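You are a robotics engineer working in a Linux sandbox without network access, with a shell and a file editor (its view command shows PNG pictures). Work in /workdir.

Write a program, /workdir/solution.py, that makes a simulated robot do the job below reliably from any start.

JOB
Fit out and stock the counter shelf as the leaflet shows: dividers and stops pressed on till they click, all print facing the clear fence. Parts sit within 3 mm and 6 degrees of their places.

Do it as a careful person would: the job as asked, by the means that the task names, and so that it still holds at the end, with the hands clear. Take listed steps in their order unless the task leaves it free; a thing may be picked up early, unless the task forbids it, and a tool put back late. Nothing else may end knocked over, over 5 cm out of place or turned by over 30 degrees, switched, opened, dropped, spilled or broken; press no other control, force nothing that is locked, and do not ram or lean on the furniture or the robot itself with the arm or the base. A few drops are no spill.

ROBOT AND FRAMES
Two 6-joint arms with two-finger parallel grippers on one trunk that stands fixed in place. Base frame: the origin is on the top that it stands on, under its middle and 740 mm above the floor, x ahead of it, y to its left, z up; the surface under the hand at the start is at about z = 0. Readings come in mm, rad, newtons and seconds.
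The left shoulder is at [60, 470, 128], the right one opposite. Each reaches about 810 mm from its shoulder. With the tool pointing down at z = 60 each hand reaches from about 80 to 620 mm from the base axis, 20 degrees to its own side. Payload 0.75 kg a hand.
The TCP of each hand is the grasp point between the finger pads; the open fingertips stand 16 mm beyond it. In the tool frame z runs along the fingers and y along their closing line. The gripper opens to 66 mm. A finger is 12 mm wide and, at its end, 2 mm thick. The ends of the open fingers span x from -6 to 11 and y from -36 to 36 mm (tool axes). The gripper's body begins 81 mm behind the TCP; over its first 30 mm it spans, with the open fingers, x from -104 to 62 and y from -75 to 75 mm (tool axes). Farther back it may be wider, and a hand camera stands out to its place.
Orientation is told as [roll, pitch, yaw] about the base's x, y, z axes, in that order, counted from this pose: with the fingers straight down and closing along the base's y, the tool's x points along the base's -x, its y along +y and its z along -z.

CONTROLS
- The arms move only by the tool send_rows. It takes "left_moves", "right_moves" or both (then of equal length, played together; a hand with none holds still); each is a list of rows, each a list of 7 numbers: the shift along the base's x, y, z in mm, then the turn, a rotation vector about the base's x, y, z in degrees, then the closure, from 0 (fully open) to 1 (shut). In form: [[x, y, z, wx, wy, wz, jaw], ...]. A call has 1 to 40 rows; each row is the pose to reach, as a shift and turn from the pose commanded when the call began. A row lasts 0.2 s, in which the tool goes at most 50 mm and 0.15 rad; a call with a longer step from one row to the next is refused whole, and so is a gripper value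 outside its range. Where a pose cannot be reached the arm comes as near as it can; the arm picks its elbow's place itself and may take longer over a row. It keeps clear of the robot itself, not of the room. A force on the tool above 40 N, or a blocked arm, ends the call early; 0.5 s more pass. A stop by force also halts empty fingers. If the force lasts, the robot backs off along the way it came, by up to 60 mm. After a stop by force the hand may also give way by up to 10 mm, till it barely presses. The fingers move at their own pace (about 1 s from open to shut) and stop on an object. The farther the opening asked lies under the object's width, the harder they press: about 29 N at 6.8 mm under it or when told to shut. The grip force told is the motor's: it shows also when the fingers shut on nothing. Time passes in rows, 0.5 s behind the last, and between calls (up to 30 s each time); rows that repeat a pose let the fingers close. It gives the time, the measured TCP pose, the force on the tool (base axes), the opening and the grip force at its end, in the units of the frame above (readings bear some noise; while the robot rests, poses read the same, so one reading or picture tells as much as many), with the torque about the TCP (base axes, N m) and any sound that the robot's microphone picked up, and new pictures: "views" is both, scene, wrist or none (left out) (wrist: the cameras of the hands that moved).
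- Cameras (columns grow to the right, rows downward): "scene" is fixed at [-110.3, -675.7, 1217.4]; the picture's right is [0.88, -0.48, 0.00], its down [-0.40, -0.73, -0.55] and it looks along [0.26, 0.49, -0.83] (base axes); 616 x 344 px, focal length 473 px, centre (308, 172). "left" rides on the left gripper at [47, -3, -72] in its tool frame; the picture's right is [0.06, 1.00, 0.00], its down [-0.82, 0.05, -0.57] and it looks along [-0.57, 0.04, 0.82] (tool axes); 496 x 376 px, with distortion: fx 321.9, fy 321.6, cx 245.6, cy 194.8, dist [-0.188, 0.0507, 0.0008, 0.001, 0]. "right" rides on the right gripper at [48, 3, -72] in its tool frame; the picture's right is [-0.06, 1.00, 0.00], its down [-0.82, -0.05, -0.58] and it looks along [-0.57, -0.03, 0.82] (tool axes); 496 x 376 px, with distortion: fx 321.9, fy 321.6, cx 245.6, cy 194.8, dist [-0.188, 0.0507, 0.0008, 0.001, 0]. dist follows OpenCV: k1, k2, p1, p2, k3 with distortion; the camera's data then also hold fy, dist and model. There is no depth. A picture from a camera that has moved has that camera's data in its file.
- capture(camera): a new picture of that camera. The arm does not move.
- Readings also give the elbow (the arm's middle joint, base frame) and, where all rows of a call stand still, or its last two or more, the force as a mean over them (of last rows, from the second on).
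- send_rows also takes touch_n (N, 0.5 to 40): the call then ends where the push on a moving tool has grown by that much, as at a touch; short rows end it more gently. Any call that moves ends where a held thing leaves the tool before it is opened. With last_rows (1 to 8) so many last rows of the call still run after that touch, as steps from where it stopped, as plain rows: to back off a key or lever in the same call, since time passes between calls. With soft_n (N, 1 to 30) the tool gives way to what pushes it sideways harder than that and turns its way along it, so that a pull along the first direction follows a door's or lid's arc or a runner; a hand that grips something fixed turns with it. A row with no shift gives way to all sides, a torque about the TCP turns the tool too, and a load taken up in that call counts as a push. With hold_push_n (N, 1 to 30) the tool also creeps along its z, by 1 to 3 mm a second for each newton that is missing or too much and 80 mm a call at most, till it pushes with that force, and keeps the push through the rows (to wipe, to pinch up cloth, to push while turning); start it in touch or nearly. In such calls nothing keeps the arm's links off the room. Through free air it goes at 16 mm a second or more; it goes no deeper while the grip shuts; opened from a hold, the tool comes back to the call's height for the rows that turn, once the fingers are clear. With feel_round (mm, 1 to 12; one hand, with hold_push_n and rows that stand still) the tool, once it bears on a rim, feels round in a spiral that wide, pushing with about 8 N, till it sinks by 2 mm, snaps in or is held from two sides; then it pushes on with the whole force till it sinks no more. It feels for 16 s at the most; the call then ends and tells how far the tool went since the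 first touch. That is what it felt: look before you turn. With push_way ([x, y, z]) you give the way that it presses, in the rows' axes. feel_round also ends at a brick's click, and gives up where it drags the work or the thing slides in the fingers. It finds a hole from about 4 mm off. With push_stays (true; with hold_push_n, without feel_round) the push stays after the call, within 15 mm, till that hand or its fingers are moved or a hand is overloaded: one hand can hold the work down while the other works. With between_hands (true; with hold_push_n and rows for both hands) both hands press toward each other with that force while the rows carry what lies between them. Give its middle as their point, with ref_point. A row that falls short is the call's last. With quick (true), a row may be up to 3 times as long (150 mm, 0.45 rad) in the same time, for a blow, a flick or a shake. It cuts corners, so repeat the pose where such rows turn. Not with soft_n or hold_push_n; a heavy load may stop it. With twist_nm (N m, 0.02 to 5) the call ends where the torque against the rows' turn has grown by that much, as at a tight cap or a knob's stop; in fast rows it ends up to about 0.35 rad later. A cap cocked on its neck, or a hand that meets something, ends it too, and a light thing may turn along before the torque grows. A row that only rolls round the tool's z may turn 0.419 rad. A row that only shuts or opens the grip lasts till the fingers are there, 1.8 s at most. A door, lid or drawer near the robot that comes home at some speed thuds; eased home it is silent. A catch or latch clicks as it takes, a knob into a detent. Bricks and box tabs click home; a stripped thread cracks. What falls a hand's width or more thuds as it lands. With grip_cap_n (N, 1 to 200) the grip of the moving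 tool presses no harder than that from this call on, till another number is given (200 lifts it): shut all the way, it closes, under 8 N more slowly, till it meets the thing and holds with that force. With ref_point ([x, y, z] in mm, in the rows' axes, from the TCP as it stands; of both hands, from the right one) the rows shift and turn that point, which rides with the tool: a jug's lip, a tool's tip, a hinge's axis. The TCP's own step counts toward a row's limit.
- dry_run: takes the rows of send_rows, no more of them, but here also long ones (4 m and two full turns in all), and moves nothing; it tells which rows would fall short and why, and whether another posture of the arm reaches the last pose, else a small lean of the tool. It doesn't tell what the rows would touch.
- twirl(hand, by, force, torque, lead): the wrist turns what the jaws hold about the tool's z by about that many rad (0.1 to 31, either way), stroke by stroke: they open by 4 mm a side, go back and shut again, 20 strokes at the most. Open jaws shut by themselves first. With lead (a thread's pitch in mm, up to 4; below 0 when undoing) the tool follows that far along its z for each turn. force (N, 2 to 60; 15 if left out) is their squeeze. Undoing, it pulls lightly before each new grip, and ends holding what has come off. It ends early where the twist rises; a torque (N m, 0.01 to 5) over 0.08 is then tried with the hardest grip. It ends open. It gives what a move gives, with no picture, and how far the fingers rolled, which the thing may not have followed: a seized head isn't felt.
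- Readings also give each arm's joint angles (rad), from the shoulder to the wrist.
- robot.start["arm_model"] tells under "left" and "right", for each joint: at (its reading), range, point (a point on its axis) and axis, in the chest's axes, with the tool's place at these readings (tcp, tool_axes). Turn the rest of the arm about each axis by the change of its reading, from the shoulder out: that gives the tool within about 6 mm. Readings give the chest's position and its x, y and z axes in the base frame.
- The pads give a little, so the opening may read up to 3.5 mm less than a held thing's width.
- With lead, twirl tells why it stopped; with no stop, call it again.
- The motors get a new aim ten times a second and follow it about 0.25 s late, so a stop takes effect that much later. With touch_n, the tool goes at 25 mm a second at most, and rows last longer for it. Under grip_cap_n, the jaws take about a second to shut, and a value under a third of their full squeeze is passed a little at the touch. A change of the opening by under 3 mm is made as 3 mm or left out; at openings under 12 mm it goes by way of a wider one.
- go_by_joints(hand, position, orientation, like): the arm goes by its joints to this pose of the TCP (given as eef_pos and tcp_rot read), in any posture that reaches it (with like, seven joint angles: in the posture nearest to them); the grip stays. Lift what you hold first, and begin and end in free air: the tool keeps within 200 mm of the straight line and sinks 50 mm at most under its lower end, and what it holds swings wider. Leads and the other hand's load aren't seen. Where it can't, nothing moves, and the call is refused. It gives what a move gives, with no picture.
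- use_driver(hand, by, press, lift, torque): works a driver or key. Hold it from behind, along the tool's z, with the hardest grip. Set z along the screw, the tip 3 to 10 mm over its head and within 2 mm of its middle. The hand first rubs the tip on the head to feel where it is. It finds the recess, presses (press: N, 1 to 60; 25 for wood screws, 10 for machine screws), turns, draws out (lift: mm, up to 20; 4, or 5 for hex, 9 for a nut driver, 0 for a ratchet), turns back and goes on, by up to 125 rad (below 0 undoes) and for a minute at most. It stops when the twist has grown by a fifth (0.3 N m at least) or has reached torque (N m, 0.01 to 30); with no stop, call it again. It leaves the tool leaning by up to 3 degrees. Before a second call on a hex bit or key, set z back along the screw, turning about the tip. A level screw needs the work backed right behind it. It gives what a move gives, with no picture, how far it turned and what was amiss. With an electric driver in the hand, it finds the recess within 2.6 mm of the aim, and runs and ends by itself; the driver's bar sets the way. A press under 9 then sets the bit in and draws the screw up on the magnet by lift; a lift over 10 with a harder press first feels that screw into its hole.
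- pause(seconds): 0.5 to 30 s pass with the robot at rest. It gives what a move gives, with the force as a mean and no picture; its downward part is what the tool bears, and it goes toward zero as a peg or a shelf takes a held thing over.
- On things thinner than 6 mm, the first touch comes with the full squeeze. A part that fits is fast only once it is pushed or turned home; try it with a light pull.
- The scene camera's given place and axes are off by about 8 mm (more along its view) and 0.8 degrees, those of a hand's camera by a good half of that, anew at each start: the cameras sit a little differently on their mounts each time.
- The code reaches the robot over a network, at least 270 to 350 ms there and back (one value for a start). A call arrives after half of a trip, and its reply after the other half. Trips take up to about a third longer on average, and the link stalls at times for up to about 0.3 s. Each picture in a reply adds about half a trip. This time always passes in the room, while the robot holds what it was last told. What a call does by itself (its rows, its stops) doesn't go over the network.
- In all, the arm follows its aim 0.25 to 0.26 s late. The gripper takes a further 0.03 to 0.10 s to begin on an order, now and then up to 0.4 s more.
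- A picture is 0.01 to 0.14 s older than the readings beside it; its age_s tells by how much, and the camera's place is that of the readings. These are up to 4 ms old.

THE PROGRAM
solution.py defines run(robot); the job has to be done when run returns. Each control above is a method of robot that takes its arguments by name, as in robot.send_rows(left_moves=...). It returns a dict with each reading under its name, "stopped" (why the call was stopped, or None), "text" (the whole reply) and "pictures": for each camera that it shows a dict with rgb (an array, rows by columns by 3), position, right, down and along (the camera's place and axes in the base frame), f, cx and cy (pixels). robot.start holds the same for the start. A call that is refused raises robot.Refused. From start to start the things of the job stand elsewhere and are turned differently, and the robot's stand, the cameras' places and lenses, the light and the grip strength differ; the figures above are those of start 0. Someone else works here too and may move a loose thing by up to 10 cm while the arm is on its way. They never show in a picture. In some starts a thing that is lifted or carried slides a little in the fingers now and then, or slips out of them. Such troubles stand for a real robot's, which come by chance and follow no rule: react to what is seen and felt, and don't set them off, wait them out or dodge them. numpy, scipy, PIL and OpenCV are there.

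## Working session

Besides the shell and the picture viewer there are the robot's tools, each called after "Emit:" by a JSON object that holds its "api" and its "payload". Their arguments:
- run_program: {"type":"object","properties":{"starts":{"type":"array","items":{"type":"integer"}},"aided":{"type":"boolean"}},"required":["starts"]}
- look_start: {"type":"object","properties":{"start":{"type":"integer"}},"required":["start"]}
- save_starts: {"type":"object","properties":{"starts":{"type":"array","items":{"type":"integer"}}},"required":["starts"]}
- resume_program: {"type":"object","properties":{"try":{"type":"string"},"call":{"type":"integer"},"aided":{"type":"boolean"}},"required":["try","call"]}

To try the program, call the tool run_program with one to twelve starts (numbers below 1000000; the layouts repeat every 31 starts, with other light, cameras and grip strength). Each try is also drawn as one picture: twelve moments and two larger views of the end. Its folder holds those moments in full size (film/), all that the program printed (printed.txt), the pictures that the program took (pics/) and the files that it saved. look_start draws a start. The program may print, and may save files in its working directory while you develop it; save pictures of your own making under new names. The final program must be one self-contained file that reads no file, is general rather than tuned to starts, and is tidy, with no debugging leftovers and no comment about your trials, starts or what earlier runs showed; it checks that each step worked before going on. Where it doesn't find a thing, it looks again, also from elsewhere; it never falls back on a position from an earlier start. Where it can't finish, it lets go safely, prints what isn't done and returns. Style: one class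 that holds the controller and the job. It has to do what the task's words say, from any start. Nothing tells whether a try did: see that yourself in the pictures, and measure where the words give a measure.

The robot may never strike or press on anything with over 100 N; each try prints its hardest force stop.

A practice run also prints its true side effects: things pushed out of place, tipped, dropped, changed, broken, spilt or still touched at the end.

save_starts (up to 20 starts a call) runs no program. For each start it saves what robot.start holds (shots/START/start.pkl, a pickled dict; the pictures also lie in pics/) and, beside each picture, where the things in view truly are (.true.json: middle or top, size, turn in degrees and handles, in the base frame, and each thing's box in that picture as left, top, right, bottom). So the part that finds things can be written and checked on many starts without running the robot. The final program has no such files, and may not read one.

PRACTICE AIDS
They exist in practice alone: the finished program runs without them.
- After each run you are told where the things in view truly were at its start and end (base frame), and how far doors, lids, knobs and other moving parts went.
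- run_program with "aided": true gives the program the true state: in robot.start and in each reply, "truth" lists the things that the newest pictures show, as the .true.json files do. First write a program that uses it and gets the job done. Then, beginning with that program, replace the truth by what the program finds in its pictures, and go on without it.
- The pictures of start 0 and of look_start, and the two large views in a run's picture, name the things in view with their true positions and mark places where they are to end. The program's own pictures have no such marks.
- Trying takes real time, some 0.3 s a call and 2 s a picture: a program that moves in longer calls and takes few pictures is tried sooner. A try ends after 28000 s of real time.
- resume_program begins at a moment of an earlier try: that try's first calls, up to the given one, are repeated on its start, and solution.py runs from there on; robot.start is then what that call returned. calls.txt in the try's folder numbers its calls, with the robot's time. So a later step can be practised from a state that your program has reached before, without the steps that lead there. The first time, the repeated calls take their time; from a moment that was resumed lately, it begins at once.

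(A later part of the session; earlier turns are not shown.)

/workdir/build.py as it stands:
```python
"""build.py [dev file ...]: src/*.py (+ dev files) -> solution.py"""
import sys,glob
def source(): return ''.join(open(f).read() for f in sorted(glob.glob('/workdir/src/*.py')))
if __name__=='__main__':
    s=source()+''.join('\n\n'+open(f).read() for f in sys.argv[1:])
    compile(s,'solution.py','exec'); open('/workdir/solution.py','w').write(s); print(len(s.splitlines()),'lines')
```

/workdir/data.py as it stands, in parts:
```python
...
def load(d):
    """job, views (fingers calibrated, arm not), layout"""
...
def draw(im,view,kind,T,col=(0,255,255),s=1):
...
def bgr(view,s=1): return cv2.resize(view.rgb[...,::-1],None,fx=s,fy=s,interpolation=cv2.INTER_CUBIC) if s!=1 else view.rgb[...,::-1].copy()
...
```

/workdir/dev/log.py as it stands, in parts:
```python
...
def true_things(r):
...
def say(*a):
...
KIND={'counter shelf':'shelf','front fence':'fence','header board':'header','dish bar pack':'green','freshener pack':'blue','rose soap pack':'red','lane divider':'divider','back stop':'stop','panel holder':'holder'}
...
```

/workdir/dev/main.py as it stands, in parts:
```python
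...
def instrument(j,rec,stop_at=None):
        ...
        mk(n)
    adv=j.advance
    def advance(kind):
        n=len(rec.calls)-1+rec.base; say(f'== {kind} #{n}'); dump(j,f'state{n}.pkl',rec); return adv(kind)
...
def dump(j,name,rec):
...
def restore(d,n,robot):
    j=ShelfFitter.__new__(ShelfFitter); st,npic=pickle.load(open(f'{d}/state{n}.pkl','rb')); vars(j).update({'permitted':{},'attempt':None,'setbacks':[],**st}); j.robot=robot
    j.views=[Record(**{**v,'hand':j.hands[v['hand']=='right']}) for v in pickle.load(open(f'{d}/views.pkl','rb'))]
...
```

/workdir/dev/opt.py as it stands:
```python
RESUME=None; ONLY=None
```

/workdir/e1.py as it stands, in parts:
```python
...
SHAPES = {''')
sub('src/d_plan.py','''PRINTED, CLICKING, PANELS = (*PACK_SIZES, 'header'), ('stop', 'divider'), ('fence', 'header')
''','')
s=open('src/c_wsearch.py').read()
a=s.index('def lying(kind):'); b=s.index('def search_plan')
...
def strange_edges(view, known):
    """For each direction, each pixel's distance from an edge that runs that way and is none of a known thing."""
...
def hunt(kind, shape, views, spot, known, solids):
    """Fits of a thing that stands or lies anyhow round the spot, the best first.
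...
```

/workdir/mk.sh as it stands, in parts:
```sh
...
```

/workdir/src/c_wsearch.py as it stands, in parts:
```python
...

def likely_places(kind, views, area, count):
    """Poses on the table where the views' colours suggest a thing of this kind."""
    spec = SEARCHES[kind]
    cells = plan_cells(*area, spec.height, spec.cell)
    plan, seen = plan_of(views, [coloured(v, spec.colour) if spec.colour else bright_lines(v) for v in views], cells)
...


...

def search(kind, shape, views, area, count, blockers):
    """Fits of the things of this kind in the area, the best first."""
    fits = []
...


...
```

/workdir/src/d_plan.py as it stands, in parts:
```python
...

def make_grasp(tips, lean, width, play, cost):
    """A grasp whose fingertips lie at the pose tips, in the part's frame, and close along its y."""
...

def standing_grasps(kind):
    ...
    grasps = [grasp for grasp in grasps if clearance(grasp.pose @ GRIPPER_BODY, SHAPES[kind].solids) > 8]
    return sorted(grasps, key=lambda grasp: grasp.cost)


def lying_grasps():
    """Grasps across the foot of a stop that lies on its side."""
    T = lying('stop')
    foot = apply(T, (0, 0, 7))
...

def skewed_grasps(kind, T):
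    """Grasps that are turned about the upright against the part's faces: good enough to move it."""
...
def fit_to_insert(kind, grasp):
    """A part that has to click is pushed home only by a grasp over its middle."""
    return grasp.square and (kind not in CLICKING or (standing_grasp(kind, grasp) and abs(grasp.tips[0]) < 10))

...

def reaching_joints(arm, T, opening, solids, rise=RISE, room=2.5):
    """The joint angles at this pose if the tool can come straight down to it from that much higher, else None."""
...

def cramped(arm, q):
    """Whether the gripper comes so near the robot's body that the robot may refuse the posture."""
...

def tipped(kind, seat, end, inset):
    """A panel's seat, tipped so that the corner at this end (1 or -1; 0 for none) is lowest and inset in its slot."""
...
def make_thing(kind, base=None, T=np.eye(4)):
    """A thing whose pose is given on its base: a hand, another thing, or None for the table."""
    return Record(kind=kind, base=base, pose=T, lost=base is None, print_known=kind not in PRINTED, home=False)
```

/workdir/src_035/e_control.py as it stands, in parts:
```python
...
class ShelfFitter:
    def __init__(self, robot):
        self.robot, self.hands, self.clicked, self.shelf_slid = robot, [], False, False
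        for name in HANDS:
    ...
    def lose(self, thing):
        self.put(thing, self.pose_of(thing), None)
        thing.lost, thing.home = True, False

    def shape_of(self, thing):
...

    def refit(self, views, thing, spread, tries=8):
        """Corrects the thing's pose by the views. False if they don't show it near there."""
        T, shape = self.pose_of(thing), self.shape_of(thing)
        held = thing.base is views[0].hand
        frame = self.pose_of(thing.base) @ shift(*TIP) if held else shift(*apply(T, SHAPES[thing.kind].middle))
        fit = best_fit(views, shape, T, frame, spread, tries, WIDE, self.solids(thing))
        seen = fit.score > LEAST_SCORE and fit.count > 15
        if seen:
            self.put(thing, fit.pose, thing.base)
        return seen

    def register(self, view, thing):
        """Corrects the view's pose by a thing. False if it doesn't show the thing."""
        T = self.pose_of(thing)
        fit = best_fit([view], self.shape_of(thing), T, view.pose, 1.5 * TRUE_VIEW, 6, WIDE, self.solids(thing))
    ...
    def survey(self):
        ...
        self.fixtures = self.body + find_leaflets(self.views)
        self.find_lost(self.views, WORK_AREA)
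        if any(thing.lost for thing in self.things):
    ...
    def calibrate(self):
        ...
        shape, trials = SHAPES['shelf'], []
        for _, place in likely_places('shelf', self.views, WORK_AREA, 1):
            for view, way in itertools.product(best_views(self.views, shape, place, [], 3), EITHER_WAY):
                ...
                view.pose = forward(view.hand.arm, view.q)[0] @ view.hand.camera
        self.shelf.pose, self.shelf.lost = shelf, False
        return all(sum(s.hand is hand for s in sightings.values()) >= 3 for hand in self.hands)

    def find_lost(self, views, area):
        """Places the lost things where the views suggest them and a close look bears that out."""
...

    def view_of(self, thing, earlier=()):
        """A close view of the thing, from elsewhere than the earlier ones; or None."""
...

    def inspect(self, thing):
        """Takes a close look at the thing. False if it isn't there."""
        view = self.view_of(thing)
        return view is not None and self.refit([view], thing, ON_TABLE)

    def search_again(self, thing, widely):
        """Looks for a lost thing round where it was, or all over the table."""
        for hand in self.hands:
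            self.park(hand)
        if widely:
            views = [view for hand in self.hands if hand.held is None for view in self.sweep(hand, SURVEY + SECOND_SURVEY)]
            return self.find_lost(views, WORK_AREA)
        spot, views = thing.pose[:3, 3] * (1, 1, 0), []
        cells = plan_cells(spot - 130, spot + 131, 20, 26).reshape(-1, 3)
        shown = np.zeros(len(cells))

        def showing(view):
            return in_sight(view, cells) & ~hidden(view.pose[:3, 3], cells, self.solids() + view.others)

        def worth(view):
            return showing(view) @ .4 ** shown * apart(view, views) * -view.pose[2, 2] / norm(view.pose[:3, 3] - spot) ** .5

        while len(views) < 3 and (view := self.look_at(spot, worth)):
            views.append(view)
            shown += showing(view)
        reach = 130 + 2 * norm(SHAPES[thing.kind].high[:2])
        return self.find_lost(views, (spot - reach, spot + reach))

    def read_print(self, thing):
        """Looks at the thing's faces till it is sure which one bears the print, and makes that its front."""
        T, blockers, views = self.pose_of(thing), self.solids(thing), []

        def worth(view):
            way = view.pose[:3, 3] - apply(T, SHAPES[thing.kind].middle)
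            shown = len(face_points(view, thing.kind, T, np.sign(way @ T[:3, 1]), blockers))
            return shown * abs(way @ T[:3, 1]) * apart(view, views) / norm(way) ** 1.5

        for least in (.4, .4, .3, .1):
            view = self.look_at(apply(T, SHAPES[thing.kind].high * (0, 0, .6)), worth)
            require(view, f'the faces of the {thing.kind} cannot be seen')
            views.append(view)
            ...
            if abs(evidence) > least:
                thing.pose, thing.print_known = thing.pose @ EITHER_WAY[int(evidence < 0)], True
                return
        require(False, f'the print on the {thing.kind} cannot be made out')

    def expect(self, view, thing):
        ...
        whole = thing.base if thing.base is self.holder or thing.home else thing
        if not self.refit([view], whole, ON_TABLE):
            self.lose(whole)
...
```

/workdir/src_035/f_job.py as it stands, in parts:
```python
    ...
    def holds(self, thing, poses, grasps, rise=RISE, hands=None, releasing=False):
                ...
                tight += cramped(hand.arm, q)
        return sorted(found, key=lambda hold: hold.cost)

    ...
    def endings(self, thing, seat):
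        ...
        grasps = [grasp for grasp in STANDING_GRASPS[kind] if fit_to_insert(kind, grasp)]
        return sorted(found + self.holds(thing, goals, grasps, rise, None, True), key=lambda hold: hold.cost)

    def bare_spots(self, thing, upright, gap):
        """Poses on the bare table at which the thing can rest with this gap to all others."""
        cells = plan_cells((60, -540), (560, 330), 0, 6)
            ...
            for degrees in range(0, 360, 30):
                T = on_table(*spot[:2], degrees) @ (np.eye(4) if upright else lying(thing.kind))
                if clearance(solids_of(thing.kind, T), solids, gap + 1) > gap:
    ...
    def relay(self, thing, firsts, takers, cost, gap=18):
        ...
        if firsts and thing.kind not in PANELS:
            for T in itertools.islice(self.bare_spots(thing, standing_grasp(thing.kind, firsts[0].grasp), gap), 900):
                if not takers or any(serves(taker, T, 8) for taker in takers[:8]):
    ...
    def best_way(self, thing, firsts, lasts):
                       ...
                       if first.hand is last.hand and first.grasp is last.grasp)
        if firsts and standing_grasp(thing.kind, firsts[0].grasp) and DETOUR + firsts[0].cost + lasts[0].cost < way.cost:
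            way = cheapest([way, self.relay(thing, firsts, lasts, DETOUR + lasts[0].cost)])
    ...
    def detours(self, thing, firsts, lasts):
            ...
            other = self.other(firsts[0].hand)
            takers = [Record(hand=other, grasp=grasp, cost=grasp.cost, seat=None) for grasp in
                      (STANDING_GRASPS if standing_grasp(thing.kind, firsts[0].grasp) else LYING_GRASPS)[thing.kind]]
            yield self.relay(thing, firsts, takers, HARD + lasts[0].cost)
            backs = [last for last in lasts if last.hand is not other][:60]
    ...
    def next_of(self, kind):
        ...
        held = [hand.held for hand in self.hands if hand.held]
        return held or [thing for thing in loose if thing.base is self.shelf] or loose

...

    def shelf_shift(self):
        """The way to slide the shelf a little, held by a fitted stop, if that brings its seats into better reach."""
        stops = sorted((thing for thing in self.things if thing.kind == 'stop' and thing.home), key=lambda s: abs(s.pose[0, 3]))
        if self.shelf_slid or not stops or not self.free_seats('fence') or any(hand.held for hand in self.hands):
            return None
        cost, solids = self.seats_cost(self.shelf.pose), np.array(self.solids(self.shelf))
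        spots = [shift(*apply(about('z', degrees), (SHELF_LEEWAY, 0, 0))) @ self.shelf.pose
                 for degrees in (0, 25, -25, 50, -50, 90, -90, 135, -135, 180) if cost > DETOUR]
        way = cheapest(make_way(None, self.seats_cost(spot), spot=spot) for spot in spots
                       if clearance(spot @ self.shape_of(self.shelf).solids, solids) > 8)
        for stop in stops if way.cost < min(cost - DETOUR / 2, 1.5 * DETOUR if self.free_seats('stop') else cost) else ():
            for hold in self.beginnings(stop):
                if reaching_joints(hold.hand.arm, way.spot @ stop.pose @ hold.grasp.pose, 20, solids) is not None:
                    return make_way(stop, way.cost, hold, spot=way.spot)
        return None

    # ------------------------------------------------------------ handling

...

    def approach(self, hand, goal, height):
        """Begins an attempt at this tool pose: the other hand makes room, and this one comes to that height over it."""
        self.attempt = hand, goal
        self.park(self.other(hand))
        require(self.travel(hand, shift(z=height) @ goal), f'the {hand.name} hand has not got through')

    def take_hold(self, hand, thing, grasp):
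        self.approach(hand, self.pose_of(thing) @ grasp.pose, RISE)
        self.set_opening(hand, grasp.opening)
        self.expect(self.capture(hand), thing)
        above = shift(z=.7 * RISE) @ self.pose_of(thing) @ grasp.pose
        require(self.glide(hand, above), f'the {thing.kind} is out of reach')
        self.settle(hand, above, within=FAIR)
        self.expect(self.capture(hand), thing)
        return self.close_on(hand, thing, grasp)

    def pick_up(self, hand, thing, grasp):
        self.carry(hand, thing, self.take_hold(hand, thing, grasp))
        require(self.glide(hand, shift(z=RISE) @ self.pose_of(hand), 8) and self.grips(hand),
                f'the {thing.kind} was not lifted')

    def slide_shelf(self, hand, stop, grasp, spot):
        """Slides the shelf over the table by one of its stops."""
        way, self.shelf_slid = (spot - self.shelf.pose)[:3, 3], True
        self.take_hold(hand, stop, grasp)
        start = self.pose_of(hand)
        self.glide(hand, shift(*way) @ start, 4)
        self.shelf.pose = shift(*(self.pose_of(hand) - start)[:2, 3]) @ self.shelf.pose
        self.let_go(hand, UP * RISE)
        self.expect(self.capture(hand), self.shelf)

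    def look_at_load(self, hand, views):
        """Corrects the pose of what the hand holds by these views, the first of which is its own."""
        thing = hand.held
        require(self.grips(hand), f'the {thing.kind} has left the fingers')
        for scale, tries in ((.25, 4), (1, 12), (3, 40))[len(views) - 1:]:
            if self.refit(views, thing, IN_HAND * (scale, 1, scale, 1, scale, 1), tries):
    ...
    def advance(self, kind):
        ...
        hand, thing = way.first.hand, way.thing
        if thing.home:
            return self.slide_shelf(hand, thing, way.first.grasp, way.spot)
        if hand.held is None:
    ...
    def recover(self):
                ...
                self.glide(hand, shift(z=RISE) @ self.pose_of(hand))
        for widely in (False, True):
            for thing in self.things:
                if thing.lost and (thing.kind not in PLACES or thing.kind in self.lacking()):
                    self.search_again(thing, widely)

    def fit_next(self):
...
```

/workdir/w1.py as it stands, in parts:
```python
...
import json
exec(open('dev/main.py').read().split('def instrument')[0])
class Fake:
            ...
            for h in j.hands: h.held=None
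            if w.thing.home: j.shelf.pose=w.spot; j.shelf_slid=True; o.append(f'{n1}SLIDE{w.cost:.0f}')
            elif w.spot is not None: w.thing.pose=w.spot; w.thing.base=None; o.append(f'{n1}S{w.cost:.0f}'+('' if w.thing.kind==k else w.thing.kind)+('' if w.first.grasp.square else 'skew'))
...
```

```bash
cd /workdir && cat > e2.py <<'E'
from ed import *
P='src/d_plan.py'
between(P,'def make_grasp(','def skewed_grasps','''def make_grasp(tips, lean, width, play, cost, rest=np.eye(4)):
    """A grasp on a part in this rest. The fingertips lie at the pose tips over the table and close along its y."""
    tips = inverse(rest) @ tips
    return Record(pose=tips @ about('y', lean) @ DOWN @ shift(*-TIP), tips=tips[:3, 3], width=width, rest=rest,
                  opening=min(width + 2 * play, FULL_OPENING), cost=cost + (lean / 15) ** 2, square=True)


def by_cost(options):
    return sorted(options, key=lambda option: option.cost)


def standing_grasps(kind):
    hold, (a, b, _) = HOLDS[kind], SHAPES[kind].high
    places, leans = {side * x for x in hold.along for side in (1, -1)}, range(-hold.lean, hold.lean + 1, 5)
    ways = [(yaw, 2 * b if kind in PACK_SIZES else 3.5) for yaw in (0, 180)]
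    grasps = [make_grasp(about('z', yaw) @ shift(x, 0, hold.height), lean, width, hold.play, (3 * x / a) ** 2)
              for (yaw, width), x, lean in itertools.product(ways, places, leans)]
    return by_cost(grasp for grasp in grasps if clearance(grasp.pose @ GRIPPER_BODY, SHAPES[kind].solids) > 8)


def pinches(rest, points, yaw, width, heights, slants=(0,), most=40):
    """Grasps with the fingertips low at these points of a thing in this rest, which close across the yaw."""
    return by_cost(make_grasp(shift(*apply(rest, point)[:2], height + 5.5 * np.sin(np.radians(abs(lean))))
                              @ about('z', yaw) @ about('x', slant) @ way, lean, width, 9,
                              ((slant - slants[0]) / 5) ** 2 + height - heights[0] + abs(point[0]) / 40, rest)
                   for point, height, slant, way, lean
                   in itertools.product(points, heights, slants, EITHER_WAY, range(-most, most + 1, 5)))


def fallen_grasps(kind):
    """For each way in which a part can lie and yet be taken up: its grasps."""
    if kind not in PACK_SIZES:
        rest = lying(kind)
        return {'stop': [pinches(rest, [(0, 0, 7)], 90, 32, (3.5, 8), (0, 5, -5, 10, -10))],
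                'divider': [pinches(rest, [(x, 4, 5.4) for x in (0, 32, -32)], 0, 10.8, (9.5,), (7, 0), 30)],
                'fence': [pinches(rest, [(x, 0, 17) for x in (0, 40, -40, 80, -80)], 0, 34, (.5,), most=20)],
                'header': []}[kind]
    (a, b, c), middle = PACK_SIZES[kind], [SHAPES[kind].middle]
    ways = [('y', 90, 0, b, a), ('y', -90, 0, b, a), ('x', 180, 0, b, c), ('x', 90, 90, a, b), ('x', -90, 90, a, b)]
    return [pinches(lying(kind, axis, degrees), middle, yaw, width, (top - 24, top - 16))
            for axis, degrees, yaw, width, top in ways if width < FULL_OPENING - 10]


STANDING_GRASPS = {kind: standing_grasps(kind) for kind in HOLDS}
ALL_GRASPS = {kind: [STANDING_GRASPS[kind], *fallen_grasps(kind)] for kind in HOLDS}
ALL_GRASPS['shelf'] = [pinches(np.eye(4), [(x, RAIL_Y, 0) for x in RAILS], 90, 5.5, (DECK + 3,), most=25)]


def stands(T):
    return T[2, 2] > .7


def grasps_at(kind, T):
    """The grasps for a thing that stands or lies about like this."""
    return next((grasps for grasps in ALL_GRASPS[kind] if grasps[0].rest[2, :3] @ T[2, :3] > .7), [])


''')
sub(P,'''    return sorted(grasps, key=lambda grasp: grasp.cost)


def standing_grasp(kind, grasp):
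    return kind not in LYING_GRASPS or abs(grasp.pose[1, 1]) > .7
''','''    return by_cost(grasps)
''')
sub(P,'''    return grasp.square and (kind not in CLICKING or (standing_grasp(kind, grasp) and abs(grasp.tips[0]) < 10))''',
'''    return grasp.square and stands(grasp.rest) and (kind not in CLICKING or abs(grasp.tips[0]) < 10)''')
between(P,'def reaching_joints','def cramped','''def drawn_up(T, height):
    """The tool's pose, raised as steeply as the faces between its fingers allow."""
    return shift(*height * unit(UP - T[2, 1] * T[:3, 1])) @ T


def reaching_joints(arm, T, opening, solids, rise=RISE, room=2.5):
    """The joint angles at this pose if the tool can come straight down to it from that much higher, else None."""
    q = natural_joints(arm, T)
    if q is None or np.min([q - arm.limits[:, 0], arm.limits[:, 1] - q] - SPARE_TRAVEL) < 0:
        return None
    lifts, fingers = np.array([drawn_up(T, z) for z in (0, rise / 2, rise)])[:, None], finger_solids(opening)
    body = arm_room(arm, GRIPPER_BODY, q, solids)
    free = (body.gap > 2 * room and body.height > 15 and clearance(lifts @ GRIPPER_BODY, solids) > 2 * room
            and lowest(T @ fingers) > -2.5 and clearance(lifts @ fingers, solids) > room)
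    return q if free and solve_joints(arm, drawn_up(T, rise), q) is not None else None


''')
sub(P,'''    return Record(kind=kind, base=base, pose=T, lost=base is None, print_known=kind not in PRINTED, home=False)''',
'''    return Record(kind=kind, base=base, pose=T, lost=base is None, print_known=kind not in PRINTED, home=False,
                  trail=[], searches=0)''')
J='src/f_job.py'
s=open(J).read()
s=s.replace('return sorted(found, key=lambda hold: hold.cost)','return by_cost(found)')
s=s.replace('return sorted(found + self.holds(thing, goals, grasps, rise, None, True), key=lambda hold: hold.cost)','return by_cost(found + self.holds(thing, goals, grasps, rise, None, True))')
s=s.replace('def bare_spots(self, thing, upright, gap):\n        """Poses on the bare table at which the thing can rest with','def bare_spots(self, thing, rest, gap):\n        """Poses on the bare table at which the thing can be in this rest, with')
s=s.replace('@ (np.eye(4) if upright else lying(thing.kind))','@ rest')
s=s.replace('self.bare_spots(thing, standing_grasp(thing.kind, firsts[0].grasp), gap)','self.bare_spots(thing, firsts[0].grasp.rest, gap)')
s=s.replace('if firsts and standing_grasp(thing.kind, firsts[0].grasp) and','if firsts and stands(firsts[0].grasp.rest) and')
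s=s.replace('''            takers = [Record(hand=other, grasp=grasp, cost=grasp.cost, seat=None) for grasp in
                      (STANDING_GRASPS if standing_grasp(thing.kind, firsts[0].grasp) else LYING_GRASPS)[thing.kind]]
''','''            takers = [Record(hand=other, grasp=grasp, cost=grasp.cost, seat=None)
                      for grasp in grasps_at(thing.kind, firsts[0].grasp.rest)]
''')
open(J,'w').write(s)
between(J,'    def shelf_shift(self):','    # ------------------------------------------------------------ handling','''    def shelf_shift(self):
        """The way to slide the shelf a little, held by a rail, if one of its seats is out of reach."""
        if any(hand.held for hand in self.hands) or not self.free_seats('stop'):
            return None
        cost, solids = self.seats_cost(self.shelf.pose), np.array(self.solids(self.shelf))
        spots = [shift(*apply(about('z', degrees), (SHELF_LEEWAY, 0, 0))) @ self.shelf_found
                 for degrees in (0, 25, -25, 50, -50, 90, -90, 135, -135, 180) if cost > HARD]
        way = cheapest(make_way(None, self.seats_cost(spot), spot=spot) for spot in spots
                       if clearance(spot @ self.shape_of(self.shelf).solids, solids) > 8)
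        for hold in self.beginnings(self.shelf) if way.cost < HARD else ():
            if reaching_joints(hold.hand.arm, way.spot @ hold.grasp.pose, hold.grasp.opening, solids) is not None:
                return make_way(self.shelf, way.cost, hold, spot=way.spot)
        return None

''')
between(J,'    def approach(self','    def look_at_load','''    def approach(self, hand, goal, height):
        """Begins an attempt at this tool pose: the other hand makes room, and this one comes to that height over it."""
        self.attempt = hand, goal
        self.park(self.other(hand))
        require(self.travel(hand, drawn_up(goal, height)), f'the {hand.name} hand has not got through')

    def take_hold(self, hand, thing, grasp):
        """Comes over the thing, looks at it from there till two looks agree, and grasps it."""
        self.approach(hand, self.pose_of(thing) @ grasp.pose, RISE)
        self.set_opening(hand, grasp.opening)
        self.expect(self.capture(hand), thing)
        for _ in range(3):
            goal = self.pose_of(thing) @ grasp.pose
            require(self.glide(hand, drawn_up(goal, .7 * RISE)), f'the {thing.kind} is out of reach')
            self.settle(hand, drawn_up(goal, .7 * RISE), within=FAIR)
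            self.expect(self.capture(hand), thing)
            if norm(apply(self.pose_of(thing) @ grasp.pose, TIP) - apply(goal, TIP)) < 4:
                return self.close_on(hand, thing, grasp)
        self.lose(thing)
        raise RuntimeError(f'the looks at the {thing.kind} disagree')

    def pick_up(self, hand, thing, grasp):
        thing.trail = [self.pose_of(thing)]
        self.carry(hand, thing, self.take_hold(hand, thing, grasp))
        require(self.glide(hand, shift(z=RISE) @ self.pose_of(hand), 8) and self.grips(hand),
                f'the {thing.kind} was not lifted')

    def slide_shelf(self, hand, grasp, spot):
        self.take_hold(hand, self.shelf, grasp)
        start = self.pose_of(hand)
        self.glide(hand, shift(*(spot - self.shelf.pose)[:2, 3]) @ start, 4)
        self.shelf.pose = shift(*(self.pose_of(hand) - start)[:2, 3]) @ self.shelf.pose
        self.let_go(hand, UP * RISE)
        self.expect(self.capture(hand), self.shelf)

''')
sub(J,'''        if thing.home:
            return self.slide_shelf(hand, thing, way.first.grasp, way.spot)''','''        if thing is self.shelf:
            return self.slide_shelf(hand, way.first.grasp, way.spot)''')
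sub(J,'''        for widely in (False, True):
            for thing in self.things:
                if thing.lost and (thing.kind not in PLACES or thing.kind in self.lacking()):
                    self.search_again(thing, widely)
''','''        if any(thing.lost for thing in self.things if thing.kind in PANELS) and not self.inspect(self.holder):
            self.lose(self.holder)
        for thing in self.things:
            if thing.lost and (thing.kind not in PLACES or thing.kind in self.lacking()):
                self.search_again(thing)
''')
sub(J,'''        return held or [thing for thing in loose if thing.base is self.shelf] or loose''',
'''        return held or [thing for thing in loose if lowest(solids_of(kind, self.pose_of(thing))) > DECK - 6] or loose''')
C='src/e_control.py'
sub(C,"self.robot, self.hands, self.clicked, self.shelf_slid = robot, [], False, False","self.robot, self.hands, self.clicked, self.shelf_found = robot, [], False, None")
sub(C,"self.shelf.pose, self.shelf.lost = shelf, False","self.shelf.pose, self.shelf.lost, self.shelf_found = shelf, False, shelf")
sub(C,'''        thing.lost, thing.home = True, False
''','''        thing.lost, thing.home, thing.searches, thing.trail = True, False, 0, [thing.pose, *thing.trail[:1]]
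''')
between(C,'    def refit(self','    def register','''    def refit(self, views, thing, spread, tries=8):
        """Corrects the thing's pose by the views. False if they don't show it near there."""
        T, shape = self.pose_of(thing), self.shape_of(thing)
        held = thing.base is views[0].hand
        frame = self.pose_of(thing.base) @ shift(*TIP) if held else shift(*apply(T, SHAPES[thing.kind].middle))
        guesses = [T] if thing.print_known or not stands(T) or thing.kind in PANELS else [T, T @ about('z', 90)]
        fit = max((best_fit(views, shape, guess, frame, spread, tries, WIDE, self.solids(thing)) for guess in guesses),
                  key=lambda fit: fit.score)
        seen = fit.score > LEAST_SCORE and fit.count > 15
        if seen:
            self.put(thing, fit.pose, thing.base)
        return seen

''')
between(C,'    def find_lost(self','    def view_of','''    def accept(self, thing, T):
        """Gives a lost thing this pose if a close look bears that out."""
        thing.pose, thing.lost, thing.print_known = T, False, thing.kind not in PRINTED
        thing.lost = not self.inspect(thing)
        return not thing.lost

    def find_lost(self, views):
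        """Places the lost things where the views suggest them on the table."""
        for kind in SEARCHES:
            alike = [thing for thing in self.things if thing.kind == kind]
            lost = [thing for thing in alike if thing.lost]
            for fit in search(kind, self.shape_of(lost[0]), views, 2 * len(alike) + 1, self.solids()) if lost else []:
                taken = kind in PLACES and clearance(solids_of(kind, fit.pose), self.solids()) < -4
                if lost and fit.score > .25 and not taken and self.accept(lost[-1], fit.pose):
                    lost.pop()

''')
s=open(C).read().replace('self.find_lost(self.views, WORK_AREA)','self.find_lost(self.views)').replace("likely_places('shelf', self.views, WORK_AREA, 1)","likely_places('shelf', self.views, 1)"); open(C,'w').write(s)
W='src/c_wsearch.py'
sub(W,'def likely_places(kind, views, area, count):','def likely_places(kind, views, count):')
sub(W,'plan_cells(*area, spec','plan_cells(*WORK_AREA, spec')
sub(W,'''def search(kind, shape, views, area, count, blockers):
    """Fits of the things of this kind in the area, the best first."""''','''def search(kind, shape, views, count, blockers):
    """Fits of the things of this kind on the table, the best first."""''')
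sub(W,'likely_places(kind, views, area, count):\n        poses','likely_places(kind, views, count):\n        poses')
between(C,'    def inspect(self','    def read_print','''    def inspect(self, thing):
        """Takes a close look at the thing. False if it isn't there."""
        view = self.view_of(thing)
        return view is not None and self.refit([view], thing, spread_at(thing.kind, self.pose_of(thing)))

    def views_round(self, spot):
        """Three views from above that together show most of what lies round the spot."""
        cells, views = plan_cells(spot - HUNT_REACH, spot + HUNT_REACH + 1, 20, 28).reshape(-1, 3), []
        shown, solids = np.zeros(len(cells)), self.solids()
        weights = np.exp(-(np.linalg.norm(cells - spot, axis=1) / HUNT_REACH) ** 2)

        def showing(view):
            return in_sight(view, cells) & ~hidden(view.pose[:3, 3], cells, solids + view.others)

        def worth(view):
            steep = -view.pose[2, 2] / norm(view.pose[:3, 3] - spot) ** .5
            return showing(view) @ (weights * .6 ** shown) * apart(view, views) * steep

        while len(views) < 3 and (view := self.look_at(spot, worth)):
            self.shelf.lost or self.register(view, self.shelf)
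            views.append(view)
            shown += showing(view)
        return views

    def search_again(self, thing):
        """Looks for a lost thing: round where it was last, then farther along and off its way, and all over the table."""
        thing.searches += 1
        if not thing.trail or thing.searches % 4 == 3:
            for hand in self.hands:
                self.park(hand)
            return self.find_lost([view for hand in self.hands if hand.held is None
                                   for view in self.sweep(hand, SURVEY + SECOND_SURVEY)])
        last, first = [apply(T, SHAPES[thing.kind].middle) * (1, 1, 0) for T in (thing.trail[0], thing.trail[-1])]
        back = min(1, 80 * (1 + 2 * (thing.searches > 1) * CHANCE.random()) / (1 + norm(first - last)))
        spot = last + back * (first - last) + CHANCE.normal(size=3) * (12, 12, 0) * (thing.searches - 1)
        views = self.views_round(spot)
        known = [(SHAPES[other.kind], self.pose_of(other), self.solids(other)) for other in self.things
                 if not other.lost and not getattr(other.base, 'lost', False)]
        fits = hunt(thing.kind, self.shape_of(thing), views, spot, known, self.solids()) if views else []
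        return any(fit.score > .35 and self.accept(thing, nearest_alike(thing.kind, fit.pose, thing.trail[0]))
                   for fit in fits[:2])

''')
sub(C,'''                thing.pose, thing.print_known = thing.pose @ EITHER_WAY[int(evidence < 0)], True
''','''                flip = max((about('z', 180), about('x', 180))[:2 - stands(T)], key=lambda flip: likeness(T @ flip, upright))
                thing.pose, thing.print_known = thing.pose @ flip if evidence < 0 else thing.pose, True
''')
sub(C,'''        T, blockers, views = self.pose_of(thing), self.solids(thing), []

        def worth(view):
            way''','''        T, blockers, views = self.pose_of(thing), self.solids(thing), []
        upright = thing.trail[0] if thing.trail else T

        def worth(view):
            way''')
sub(C,'''        if not self.refit([view], whole, ON_TABLE):''','''        if not self.refit([view], whole, spread_at(whole.kind, self.pose_of(whole))):''')
sub(P,'''def tipped(''','''def spread_at(kind, T):
    """How far a thing at this pose may be from it: one that isn't flat on the table may also slant otherwise."""
    flat = max(abs(rest[2, :3] @ T[2, :3]) for rest in RESTS[kind]) > .9993 and lowest(solids_of(kind, T)) < 6
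    return ON_TABLE if flat else ASKEW


def likeness(A, B):
    return np.trace(A[:3, :3].T @ B[:3, :3])


def nearest_alike(kind, T, before):
    """Of the poses at which a box or panel looks the same as at T, the one that is turned least from the one before."""
    middle = shift(*SHAPES[kind].middle)
    poses = [T @ middle @ about(axis, 180) @ inverse(middle) for axis in 'xyz' if kind in (*PACK_SIZES, *PANELS)]
    return max((each for each in (T, *poses) if kind == 'header' or kind in PACK_SIZES or grasps_at(kind, each)),
               key=lambda each: likeness(each, before), default=T)


def tipped(''')
E
python3 e2.py && python3 build.py && python3 w1.py 0 12 20 28 | cut -c1-300
```

```text
2159 lines
0 |st lH8 lH8 lH10 |di l0 lS8 r0 lS8 r0 l0 |fe r11 |gr rS18 r0 |bl r0 |re r0 |he r0 (34s)
12 |st lH19 lH10 lS21blue lH9 |di l0 lS8 r0 l1 l1 |fe r11 |gr r0 |bl l0 |re r4 |he rPASS57 lH20 (32s)Traceback (most recent call last):
  File "/workdir/w1.py", line 41, in <module>
    try: w=j.plan(k)
           ~~~~~~^^^
  File "<string>", line 1797, in plan
  File "<string>", line 1841, in shelf_shift
ValueError: matmul: Input operand 1 does not have enough dimensions (has 0, gufunc core with signature (n?,k),(k,m?)->(n?,m?) requires 1)
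```

```bash
cd /workdir && cat > e3.py <<'E'
from ed import *
P='src/d_plan.py'; C='src/e_control.py'; J='src/f_job.py'
between(P,'def nearest_alike','def tipped(','''def flipped(kind, T, axes):
    """The poses that a box or panel has after half a turn about each of these of its axes."""
    return [T @ shift(*SHAPES[kind].middle) @ about(axis, 180) @ shift(*-SHAPES[kind].middle) for axis in axes]


def nearest_alike(kind, T, before):
    """Of the poses at which a thing looks as at T, the one that can be grasped and is turned least from before."""
    poses = [T, *flipped(kind, T, 'xyz' if kind in (*PACK_SIZES, *PANELS) else '')]
    return max(poses, key=lambda each: likeness(each, before) + 5 * (kind in PLACES and bool(grasps_at(kind, each))))


''')
between(C,"                flip = max((about('z', 180)","                return\n        require(False, f'the print",'''                poses = flipped(thing.kind, T, 'zx') if evidence < 0 else [T]
                self.put(thing, max(poses, key=lambda each: likeness(each, before) + 5 * stands(each)), thing.base)
                thing.print_known = True
''')
sub(C,"upright = thing.trail[0] if thing.trail else T","before = thing.trail[0] if thing.trail else T")
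sub(C,"self.clicked, self.shelf_found = robot, [], False, None","self.clicked, self.slid = robot, [], False, NOWHERE")
sub(C,"self.shelf.pose, self.shelf.lost, self.shelf_found = shelf, False, shelf","self.shelf.pose, self.shelf.lost = shelf, False")
sub(J,"if any(hand.held for hand in self.hands) or not self.free_seats('stop'):","if any(hand.held for hand in self.hands) or any(thing.home for thing in self.things):")
sub(J,"shift(*apply(about('z', degrees), (SHELF_LEEWAY, 0, 0))) @ self.shelf_found","shift(*apply(about('z', degrees), (SHELF_LEEWAY, 0, 0)) - self.slid) @ self.shelf.pose")
sub(J,'''        start = self.pose_of(hand)
        self.glide(hand, shift(*(spot - self.shelf.pose)[:2, 3]) @ start, 4)
        self.shelf.pose = shift(*(self.pose_of(hand) - start)[:2, 3]) @ self.shelf.pose
''','''        start = self.pose_of(hand)
        self.glide(hand, shift(*(spot - self.shelf.pose)[:2, 3]) @ start, 4)
        way = (self.pose_of(hand) - start)[:3, 3] * (1, 1, 0)
        self.shelf.pose, self.slid = shift(*way) @ self.shelf.pose, self.slid + way
''')
sub('w1.py',"if w.thing.home: j.shelf.pose=w.spot; j.shelf_slid=True;","if w.thing is j.shelf: j.slid=(w.spot-j.shelf.pose)[:3,3]; j.shelf.pose=w.spot;")
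E
python3 e3.py && python3 build.py && python3 w1.py 20 28 | cut -c1-300
cat > dev/drop.py <<'E'
# dev only: test harness that opens the fingers in mid-carry, to exercise the recovery
DROPS=dict(stop=2,divider=3,fence=1,green=1,blue=1,red=1,header=0)
_instrument=instrument
def instrument(j,rec,stop_at=None):
    _instrument(j,rec); rng=np.random.default_rng(int(abs(j.hands[0].camera[0,3])*1e4)%9999+SEED); left=dict(DROPS); trv=j.travel
    def travel(hand,goal):
        th=hand.held
        if not th or left[th.kind]<=0 or rng.random()>.8: return trv(hand,goal)
        left[th.kind]-=1; real=rec.r.send_rows; key=f'{hand.name}_moves'
        def fake(**kw):
            rows=[list(r) for r in kw[key]]; k=int(rng.integers(min(DROP_FROM,len(rows)-1),max(2,min(len(rows),DROP_TO)))); jaw=float(max(0,1-(hand.opening+14)/66))
            rows=rows[:k+4]
            for r in rows[k:]: r[6]=jaw
            rows+=[rows[-1][:6]+[1.0]]*3
            r=dict(real(**{**kw,key:rows})); r['stopped']='test drop'; say('   DROP',th.kind,'row',k,'of',len(kw[key]),r.get('heard'),r[f'{hand.name}_opening'],[(t['centre'],t['yaw'],t['tilt']) for t in true_things(r) if KIND.get(t['name'])==th.kind]); return r
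        rec.send_rows=lambda **kw:(lambda r:(rec.calls.append(('send_rows',kw,r)),r)[1])(fake(**kw))
        try: return trv(hand,goal)
        finally: del rec.send_rows
    j.travel=travel
SEED=0; DROP_FROM=1; DROP_TO=14
E
cat > e4.py <<'E'
from ed import *
M='dev/main.py'
sub(M,"    adv=j.advance\n","""    hn=hunt
    def hunt_(kind,shape,views,spot,known,solids):
        t1=time.time(); name=f'hunt{views[0].n}.pkl'
        pickle.dump((kind,shape,[Record(**{**vars(v),'slopes':None,'tints':None,'im':None,'hand':Record(table=v.hand.table)}) for v in views],spot,known,solids),open(name,'wb'))
        fits=hn(kind,shape,views,spot,known,solids)
        say('  '*depth[0]+'hunt',name,kind,spot,f'{time.time()-t1:.0f}s',[(apply(f.pose,SHAPES[kind].middle).round().tolist(),int(np.degrees(np.arccos(min(1,f.pose[2,2])))),round(f.score,2),f.count) for f in fits[:3]],'TRUE',[(t['centre'],t['tilt']) for t in views[-1].truth if KIND.get(t['name'])==kind and norm((t['centre']-spot)[:2])<220])
        return fits
    globals()['hunt']=hunt_
    adv=j.advance
""")
sub(M,"vars(j).update({'permitted':{},'attempt':None,'setbacks':[],**st}); j.robot=robot","vars(j).update({'permitted':{},'attempt':None,'setbacks':[],'slid':NOWHERE,**st}); j.robot=robot\n    for t in j.things: vars(t).setdefault('trail',[]); vars(t).setdefault('searches',0)")
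E
python3 e4.py; cat > dig.sh <<'E'
#!/bin/bash
# dig.sh RUN : digest
for d in /workdir/runs/$1*; do echo "## $(basename $d): $(grep -E '^plan' $d/say.txt | sed -E 's/plan\(([a-z]{2})[a-z]*\) -> way\(([0-9]+)\.[0-9] (.).*(meet|spot).*/\1:\3\2\4/; s/plan\(([a-z]{2})[a-z]*\) -> way\(([0-9]+)\.[0-9] (.).*/\1:\3\2/; s/meet/H/; s/spot/S/' | tr '\n' ' ')"
grep -E "TROUBLE|FAILED|END|Error|-> False|send .* False|hunt|DROP|pop" $d/say.txt | grep -v "search_again" | sed 's/^ *//; s/  */ /g; s/; the commanded pose is now the measured one//; s/np.float64//g; s/\.0,/,/g; s/\.0]/]/g' | cut -c1-${3:-150} | uniq | head -${2:-25}; done
E
grep "^==" runs/035_start7/say.txt | tr '\n' ' '
```

```text
2164 lines
20 |st rSLIDE7 lH8 lH8 !!a stop was not found |di l14 lS8 r0 l1 l4 |fe r11 |gr r0 |bl r0 |re r0 |he r0 (25s)
28 |st lSLIDE4 lH8 lH8 lH8 |di l8 l6 l0 l0 |fe r16 |gr r0 |bl l4 |re r0 |he r3 (28s)
== stop #106 == stop #167 == stop #212 == divider #264 == divider #301 == divider #338 == divider #355 == divider #389 == divider #418 == fence #445 == green #509 == blue #545 == red #601 == header #692 
```

```bash
cd /workdir && ./mk.sh "('035_start7',106)" None dev/drop.py
```

```text
2346 lines
```

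Emit:
{"api": "resume_program", "payload": {"try": "035_start7", "call": 106, "aided": true}}

```text
start 7: the program ran to its end; ended at 2465 s after 887 calls; force stops 0; side effects: none; picture: runs/036_start7/film.png
truly, at the start (base frame, mm): counter shelf middle [310.0, -100.0, 19.0], turned -90.0 degrees; front fence middle [465.0, -324.0, 25.0], turned -95.0 degrees; header board middle [513.0, -328.0, 76.0], turned -95.0 degrees; dish bar pack middle [375.0, -359.0, 34.0], turned -73.0 degrees; freshener pack middle [178.0, -310.0, 45.0], turned 70.0 degrees; rose soap pack middle [262.0, -442.0, 38.0], turned -105.0 degrees; lane divider middle [368.0, 105.0, 28.0], turned -95.0 degrees; lane divider middle [227.0, 128.0, 28.0], turned -94.0 degrees; lane divider middle [415.0, 224.0, 28.0], turned -123.0 degrees; lane divider middle [152.0, 237.0, 28.0], turned -62.0 degrees; back stop middle [251.0, 352.0, 6.0], turned 130.0 degrees; back stop middle [500.0, 107.0, 6.0], turned -54.0 degrees; back stop middle [468.0, -32.0, 6.0], turned -163.0 degrees; panel holder middle [489.0, -326.0, 13.0], turned -95.0 degrees; counter shelf leaflet middle [659.0, -39.0, 133.0], turned -90.0 degrees; figure three tile middle [395.0, 393.0, 35.0], turned -90.0 degrees
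truly, at the end (base frame, mm): counter shelf middle [310.0, -100.0, 19.0], turned -90.0 degrees; front fence middle [465.0, -324.0, 25.0], turned -95.0 degrees; header board middle [513.0, -328.0, 76.0], turned -95.0 degrees; dish bar pack middle [375.0, -359.0, 34.0], turned -73.0 degrees; freshener pack middle [178.0, -310.0, 45.0], turned 70.0 degrees; rose soap pack middle [262.0, -442.0, 38.0], turned -105.0 degrees; lane divider middle [332.0, 82.0, 40.0], turned 10.0 degrees; lane divider middle [310.0, -233.0, 46.0], turned 90.0 degrees; lane divider middle [310.0, -76.0, 46.0], turned -90.0 degrees; lane divider middle [310.0, -144.0, 46.0], turned -90.0 degrees; back stop middle [311.0, -188.0, 39.0], turned 91.0 degrees; back stop middle [311.0, -21.0, 39.0], turned -90.0 degrees; back stop middle [311.0, -110.0, 39.0], turned -89.0 degrees; rupee tile middle [325.0, 513.0, 35.0], turned -90.0 degrees; figure five tile middle [325.0, 465.0, 35.0], turned -90.0 degrees; figure nine tile middle [395.0, 489.0, 35.0], turned -90.0 degrees
Trouble: the left hand has not got through.
Trouble: the right hand has not got through.
Trouble: a stop was not found.
Trouble: a stop was not found.
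Trouble: the left hand has not got through.
Trouble: the left hand has not got through.
Trouble: the left hand has not got through.
Trouble: a divider was not found.
Trouble: a divider was not found.
Trouble: a divider was not found.
Trouble: a divider was not found.
Trouble: a divider was not found.
Trouble: a divider was not found.
Trouble: a divider was not found.
Trouble: a divider was not found.
Trouble: a divider was not found.
Trouble: a divider was not found.
Trouble: a divider was not found.
Trouble: a divider was not found.
Not done: 1 x divider, 1 x fence, 1 x green, 1 x blue, 1 x red, 1 x header.
```

```bash
cd /workdir; ./dig.sh 036 70 260
```

```text
## 036_start7: st:l8H st:l9H st:l8H st:r10H st:l11H di:l8S di:l0 di:l8S di:r0 di:l8S di:r0 di:l3 
DROP stop row 8 of 14 None 0.0 [([251, 352, 6], 130, 101), ([340, 11, 27], -30, 105), ([468, -32, 6], -163, 101)]
send left False test drop None [ 2.5 -1.8 0.7] #135
TROUBLE the left hand has not got through
hunt hunt51.pkl stop [376.6 37. 0. ] 8s [([342, 14, 28], 103, (0.78), 440), ([420, -42, 20], 62, (0.08), 498)] TRUE [([340, 11, 27], 105), ([468, -32, 6], 101)]
DROP stop row 2 of 20 thud 0.0 [([251, 352, 6], 130, 101), ([309, 159, 6], 130, 101), ([468, -32, 6], -163, 101)]
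send right False test drop thud [ 2. 2.6 -0.1] #173
TROUBLE the right hand has not got through
hunt hunt60.pkl stop [340. 13.3 0. ] 9s [([353, -87, 47], 42, (0.21), 479), ([353, -84, 47], 40, (0.2), 483), ([406, -124, 23], 65, (0.2), 414)] TRUE [([309, 159, 6], 101), ([468, -32, 6], 101)]
enter(right [89 1 18] 0) -> False
TROUBLE a stop was not found
hunt hunt81.pkl stop [351.3 -6.5 0. ] 9s [([404, -88, 22], 151, (0.17), 355), ([406, -97, 28], 39, (0.15), 481), ([403, -87, 27], 125, (0.15), 410)] TRUE [([311, -188, 39], 0), ([309, 159, 6], 101), ([311, -110, 39], 0)]
TROUBLE a stop was not found
DROP divider row 11 of 40 None 0.0 [([327, 87, 37], -34, 13), ([226, 129, 28], -93, 0), ([415, 224, 28], -123, 0), ([152, 237, 28], -62, 0)]
send left False test drop None [-1.2 1.8 -1.5] #478
TROUBLE the left hand has not got through
hunt hunt141.pkl divider [368.2 106.9 0. ] 9s [([325, 90, 39], 13, (0.73), 698), ([401, 192, 42], 22, (0.12), 596), ([412, 212, 25], 86, (0.09), 218)] TRUE [([327, 87, 37], 13), ([226, 129, 28], 0), ([415, 224, 28], 0)]
DROP divider row 7 of 22 None 0.0 [([332, 82, 40], 10, 16), ([226, 129, 28], -93, 0), ([415, 224, 28], -123, 0), ([152, 237, 28], -62, 0)]
send left False test drop None [-1.8 2.3 -0.4] #500
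TROUBLE the left hand has not got through
hunt hunt147.pkl divider [327.1 89.8 0. ] 8s [([394, -43, 5], 97, (0.14), 392), ([246, 143, 28], 0, (0.13), 377), ([192, 146, 27], 1, (0.1), 308)] TRUE [([332, 82, 40], 16), ([226, 129, 28], 0), ([415, 224, 28], 0)]
DROP divider row 7 of 14 thud 0.0 [([332, 82, 40], 10, 16), ([207, 43, 28], -52, 0), ([415, 224, 28], -123, 0), ([152, 237, 28], -62, 0)]
send left False test drop thud [ 0.8 -0.3 0.9] #518
TROUBLE the left hand has not got through
hunt hunt152.pkl divider [302.4 93.3 0. ] 9s [] TRUE [([332, 82, 40], 16), ([207, 43, 28], 0), ([415, 224, 28], 0), ([152, 237, 28], 0)]
hunt hunt155.pkl divider [206.6 70.6 0. ] 9s [([205, 44, 27], 0, (0.82), 738), ([205, 44, 27], 0, (0.82), 738), ([330, 84, 41], 15, (0.68), 472)] TRUE [([332, 82, 40], 16), ([207, 43, 28], 0), ([152, 237, 28], 0)]
TROUBLE a divider was not found
hunt hunt223.pkl divider [336.6 58.8 0. ] 10s [([399, -51, 58], 17, (0.22), 566), ([399, -52, 55], 6, (0.21), 569), ([399, -52, 61], 22, (0.2), 510)] TRUE [([332, 82, 40], 16), ([310, -76, 46], 0), ([310, -144, 46], 0)]
TROUBLE a divider was not found
hunt hunt226.pkl divider [266.5 123.4 0. ] 9s [] TRUE [([332, 82, 40], 16), ([310, -76, 46], 0)]
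TROUBLE a divider was not found
hunt hunt229.pkl divider [250. 113.2 0. ] 9s [([256, 4, 48], 79, (0.15), 407), ([274, 15, 66], 33, (0.12), 511), ([90, 105, 28], 0, (0.05), 505)] TRUE [([332, 82, 40], 16), ([310, -76, 46], 0)]
TROUBLE a divider was not found
register(view278 shelf) -> False 0.89/19
hunt hunt278.pkl divider [234. 144.4 0. ] 9s [([278, 10, 68], 29, (0.15), 492), ([277, 5, 67], 31, (0.14), 494), ([259, 40, 77], 41, (0.11), 370)] TRUE [([332, 82, 40], 16)]
TROUBLE a divider was not found
hunt hunt281.pkl divider [341.1 -54.2 0. ] 9s [([403, -42, 41], 19, (0.12), 626), ([407, -35, 38], 13, (0.1), 655), ([407, -26, 33], 11, (0.1), 633)] TRUE [([332, 82, 40], 16), ([310, -233, 46], 0), ([310, -76, 46], 0), ([310, -144, 46], 0)]
TROUBLE a divider was not found
hunt hunt284.pkl divider [352.2 113.4 0. ] 9s [([352, -19, 73], 33, (0.2), 483)] TRUE [([332, 82, 40], 16), ([310, -76, 46], 0)]
TROUBLE a divider was not found
register(view333 shelf) -> False 0.00/0
hunt hunt333.pkl divider [127.5 137.1 0. ] 9s [([82, 21, 94], 17, (0.13), 574), ([87, 35, 59], 91, (0.07), 578), ([-15, 258, 6], 97, (0.06), 628)] TRUE []
TROUBLE a divider was not found
hunt hunt336.pkl divider [368.1 -1.5 0. ] 9s [([402, -3, 31], 6, (0.14), 675), ([401, -1, 30], 8, (0.14), 654), ([408, -45, 33], 7, (0.14), 660)] TRUE [([332, 82, 40], 16), ([310, -76, 46], 0), ([310, -144, 46], 0)]
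TROUBLE a divider was not found
register(view339 shelf) -> False 0.00/0
hunt hunt339.pkl divider [220. 172.5 0. ] 8s [([270, 37, 79], 25, (0.24), 450), ([272, 21, 65], 24, (0.17), 483), ([273, 17, 65], 22, (0.17), 464)] TRUE [([332, 82, 40], 16)]
END {'divider': 1, 'fence': 1, 'green': 1, 'blue': 1, 'red': 1, 'header': 1} 888 341 2465.1
```

```bash
cd /workdir && cat > h1.py <<'E'
exec(open('off.py').read())
def loadh(p): return pickle.load(open('runs/'+p+'.pkl','rb'))
def showh(H,fits=()):
    kind,shape,views,spot,known,solids=H; ims=[]; ims2=[]
    for v in views:
        im=bgr(v); D=strange_edges(v,known); e=np.zeros_like(im); e[:]=im//3; e[D.min(0)==0]=(0,255,0)
        for f,c in zip(fits,((0,255,255),(0,0,255),(255,0,255))): draw(im,v,kind,f.pose,c)
        ims.append(im); ims2.append(e)
    return ims+ims2
if __name__=='__main__':
    H=loadh(sys.argv[1]); fits=hunt(*H); print([(apply(f.pose,H[1].middle),round(f.score,2),f.count) for f in fits[:4]])
    mont(showh(H,fits[:1]),'v/a.png',3)
E
python3 h1.py 036_start7/hunt147
```

```text
[(array([229. , 143.9,  27.8]), np.float64(0.14), 312), (array([245.7, 143.5,  28.2]), np.float64(0.13), 376), (array([245.6, 145.7,  28.8]), np.float64(0.08), 404), (array([228.1, 148. ,  28.8]), np.float64(0.08), 369)]
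```

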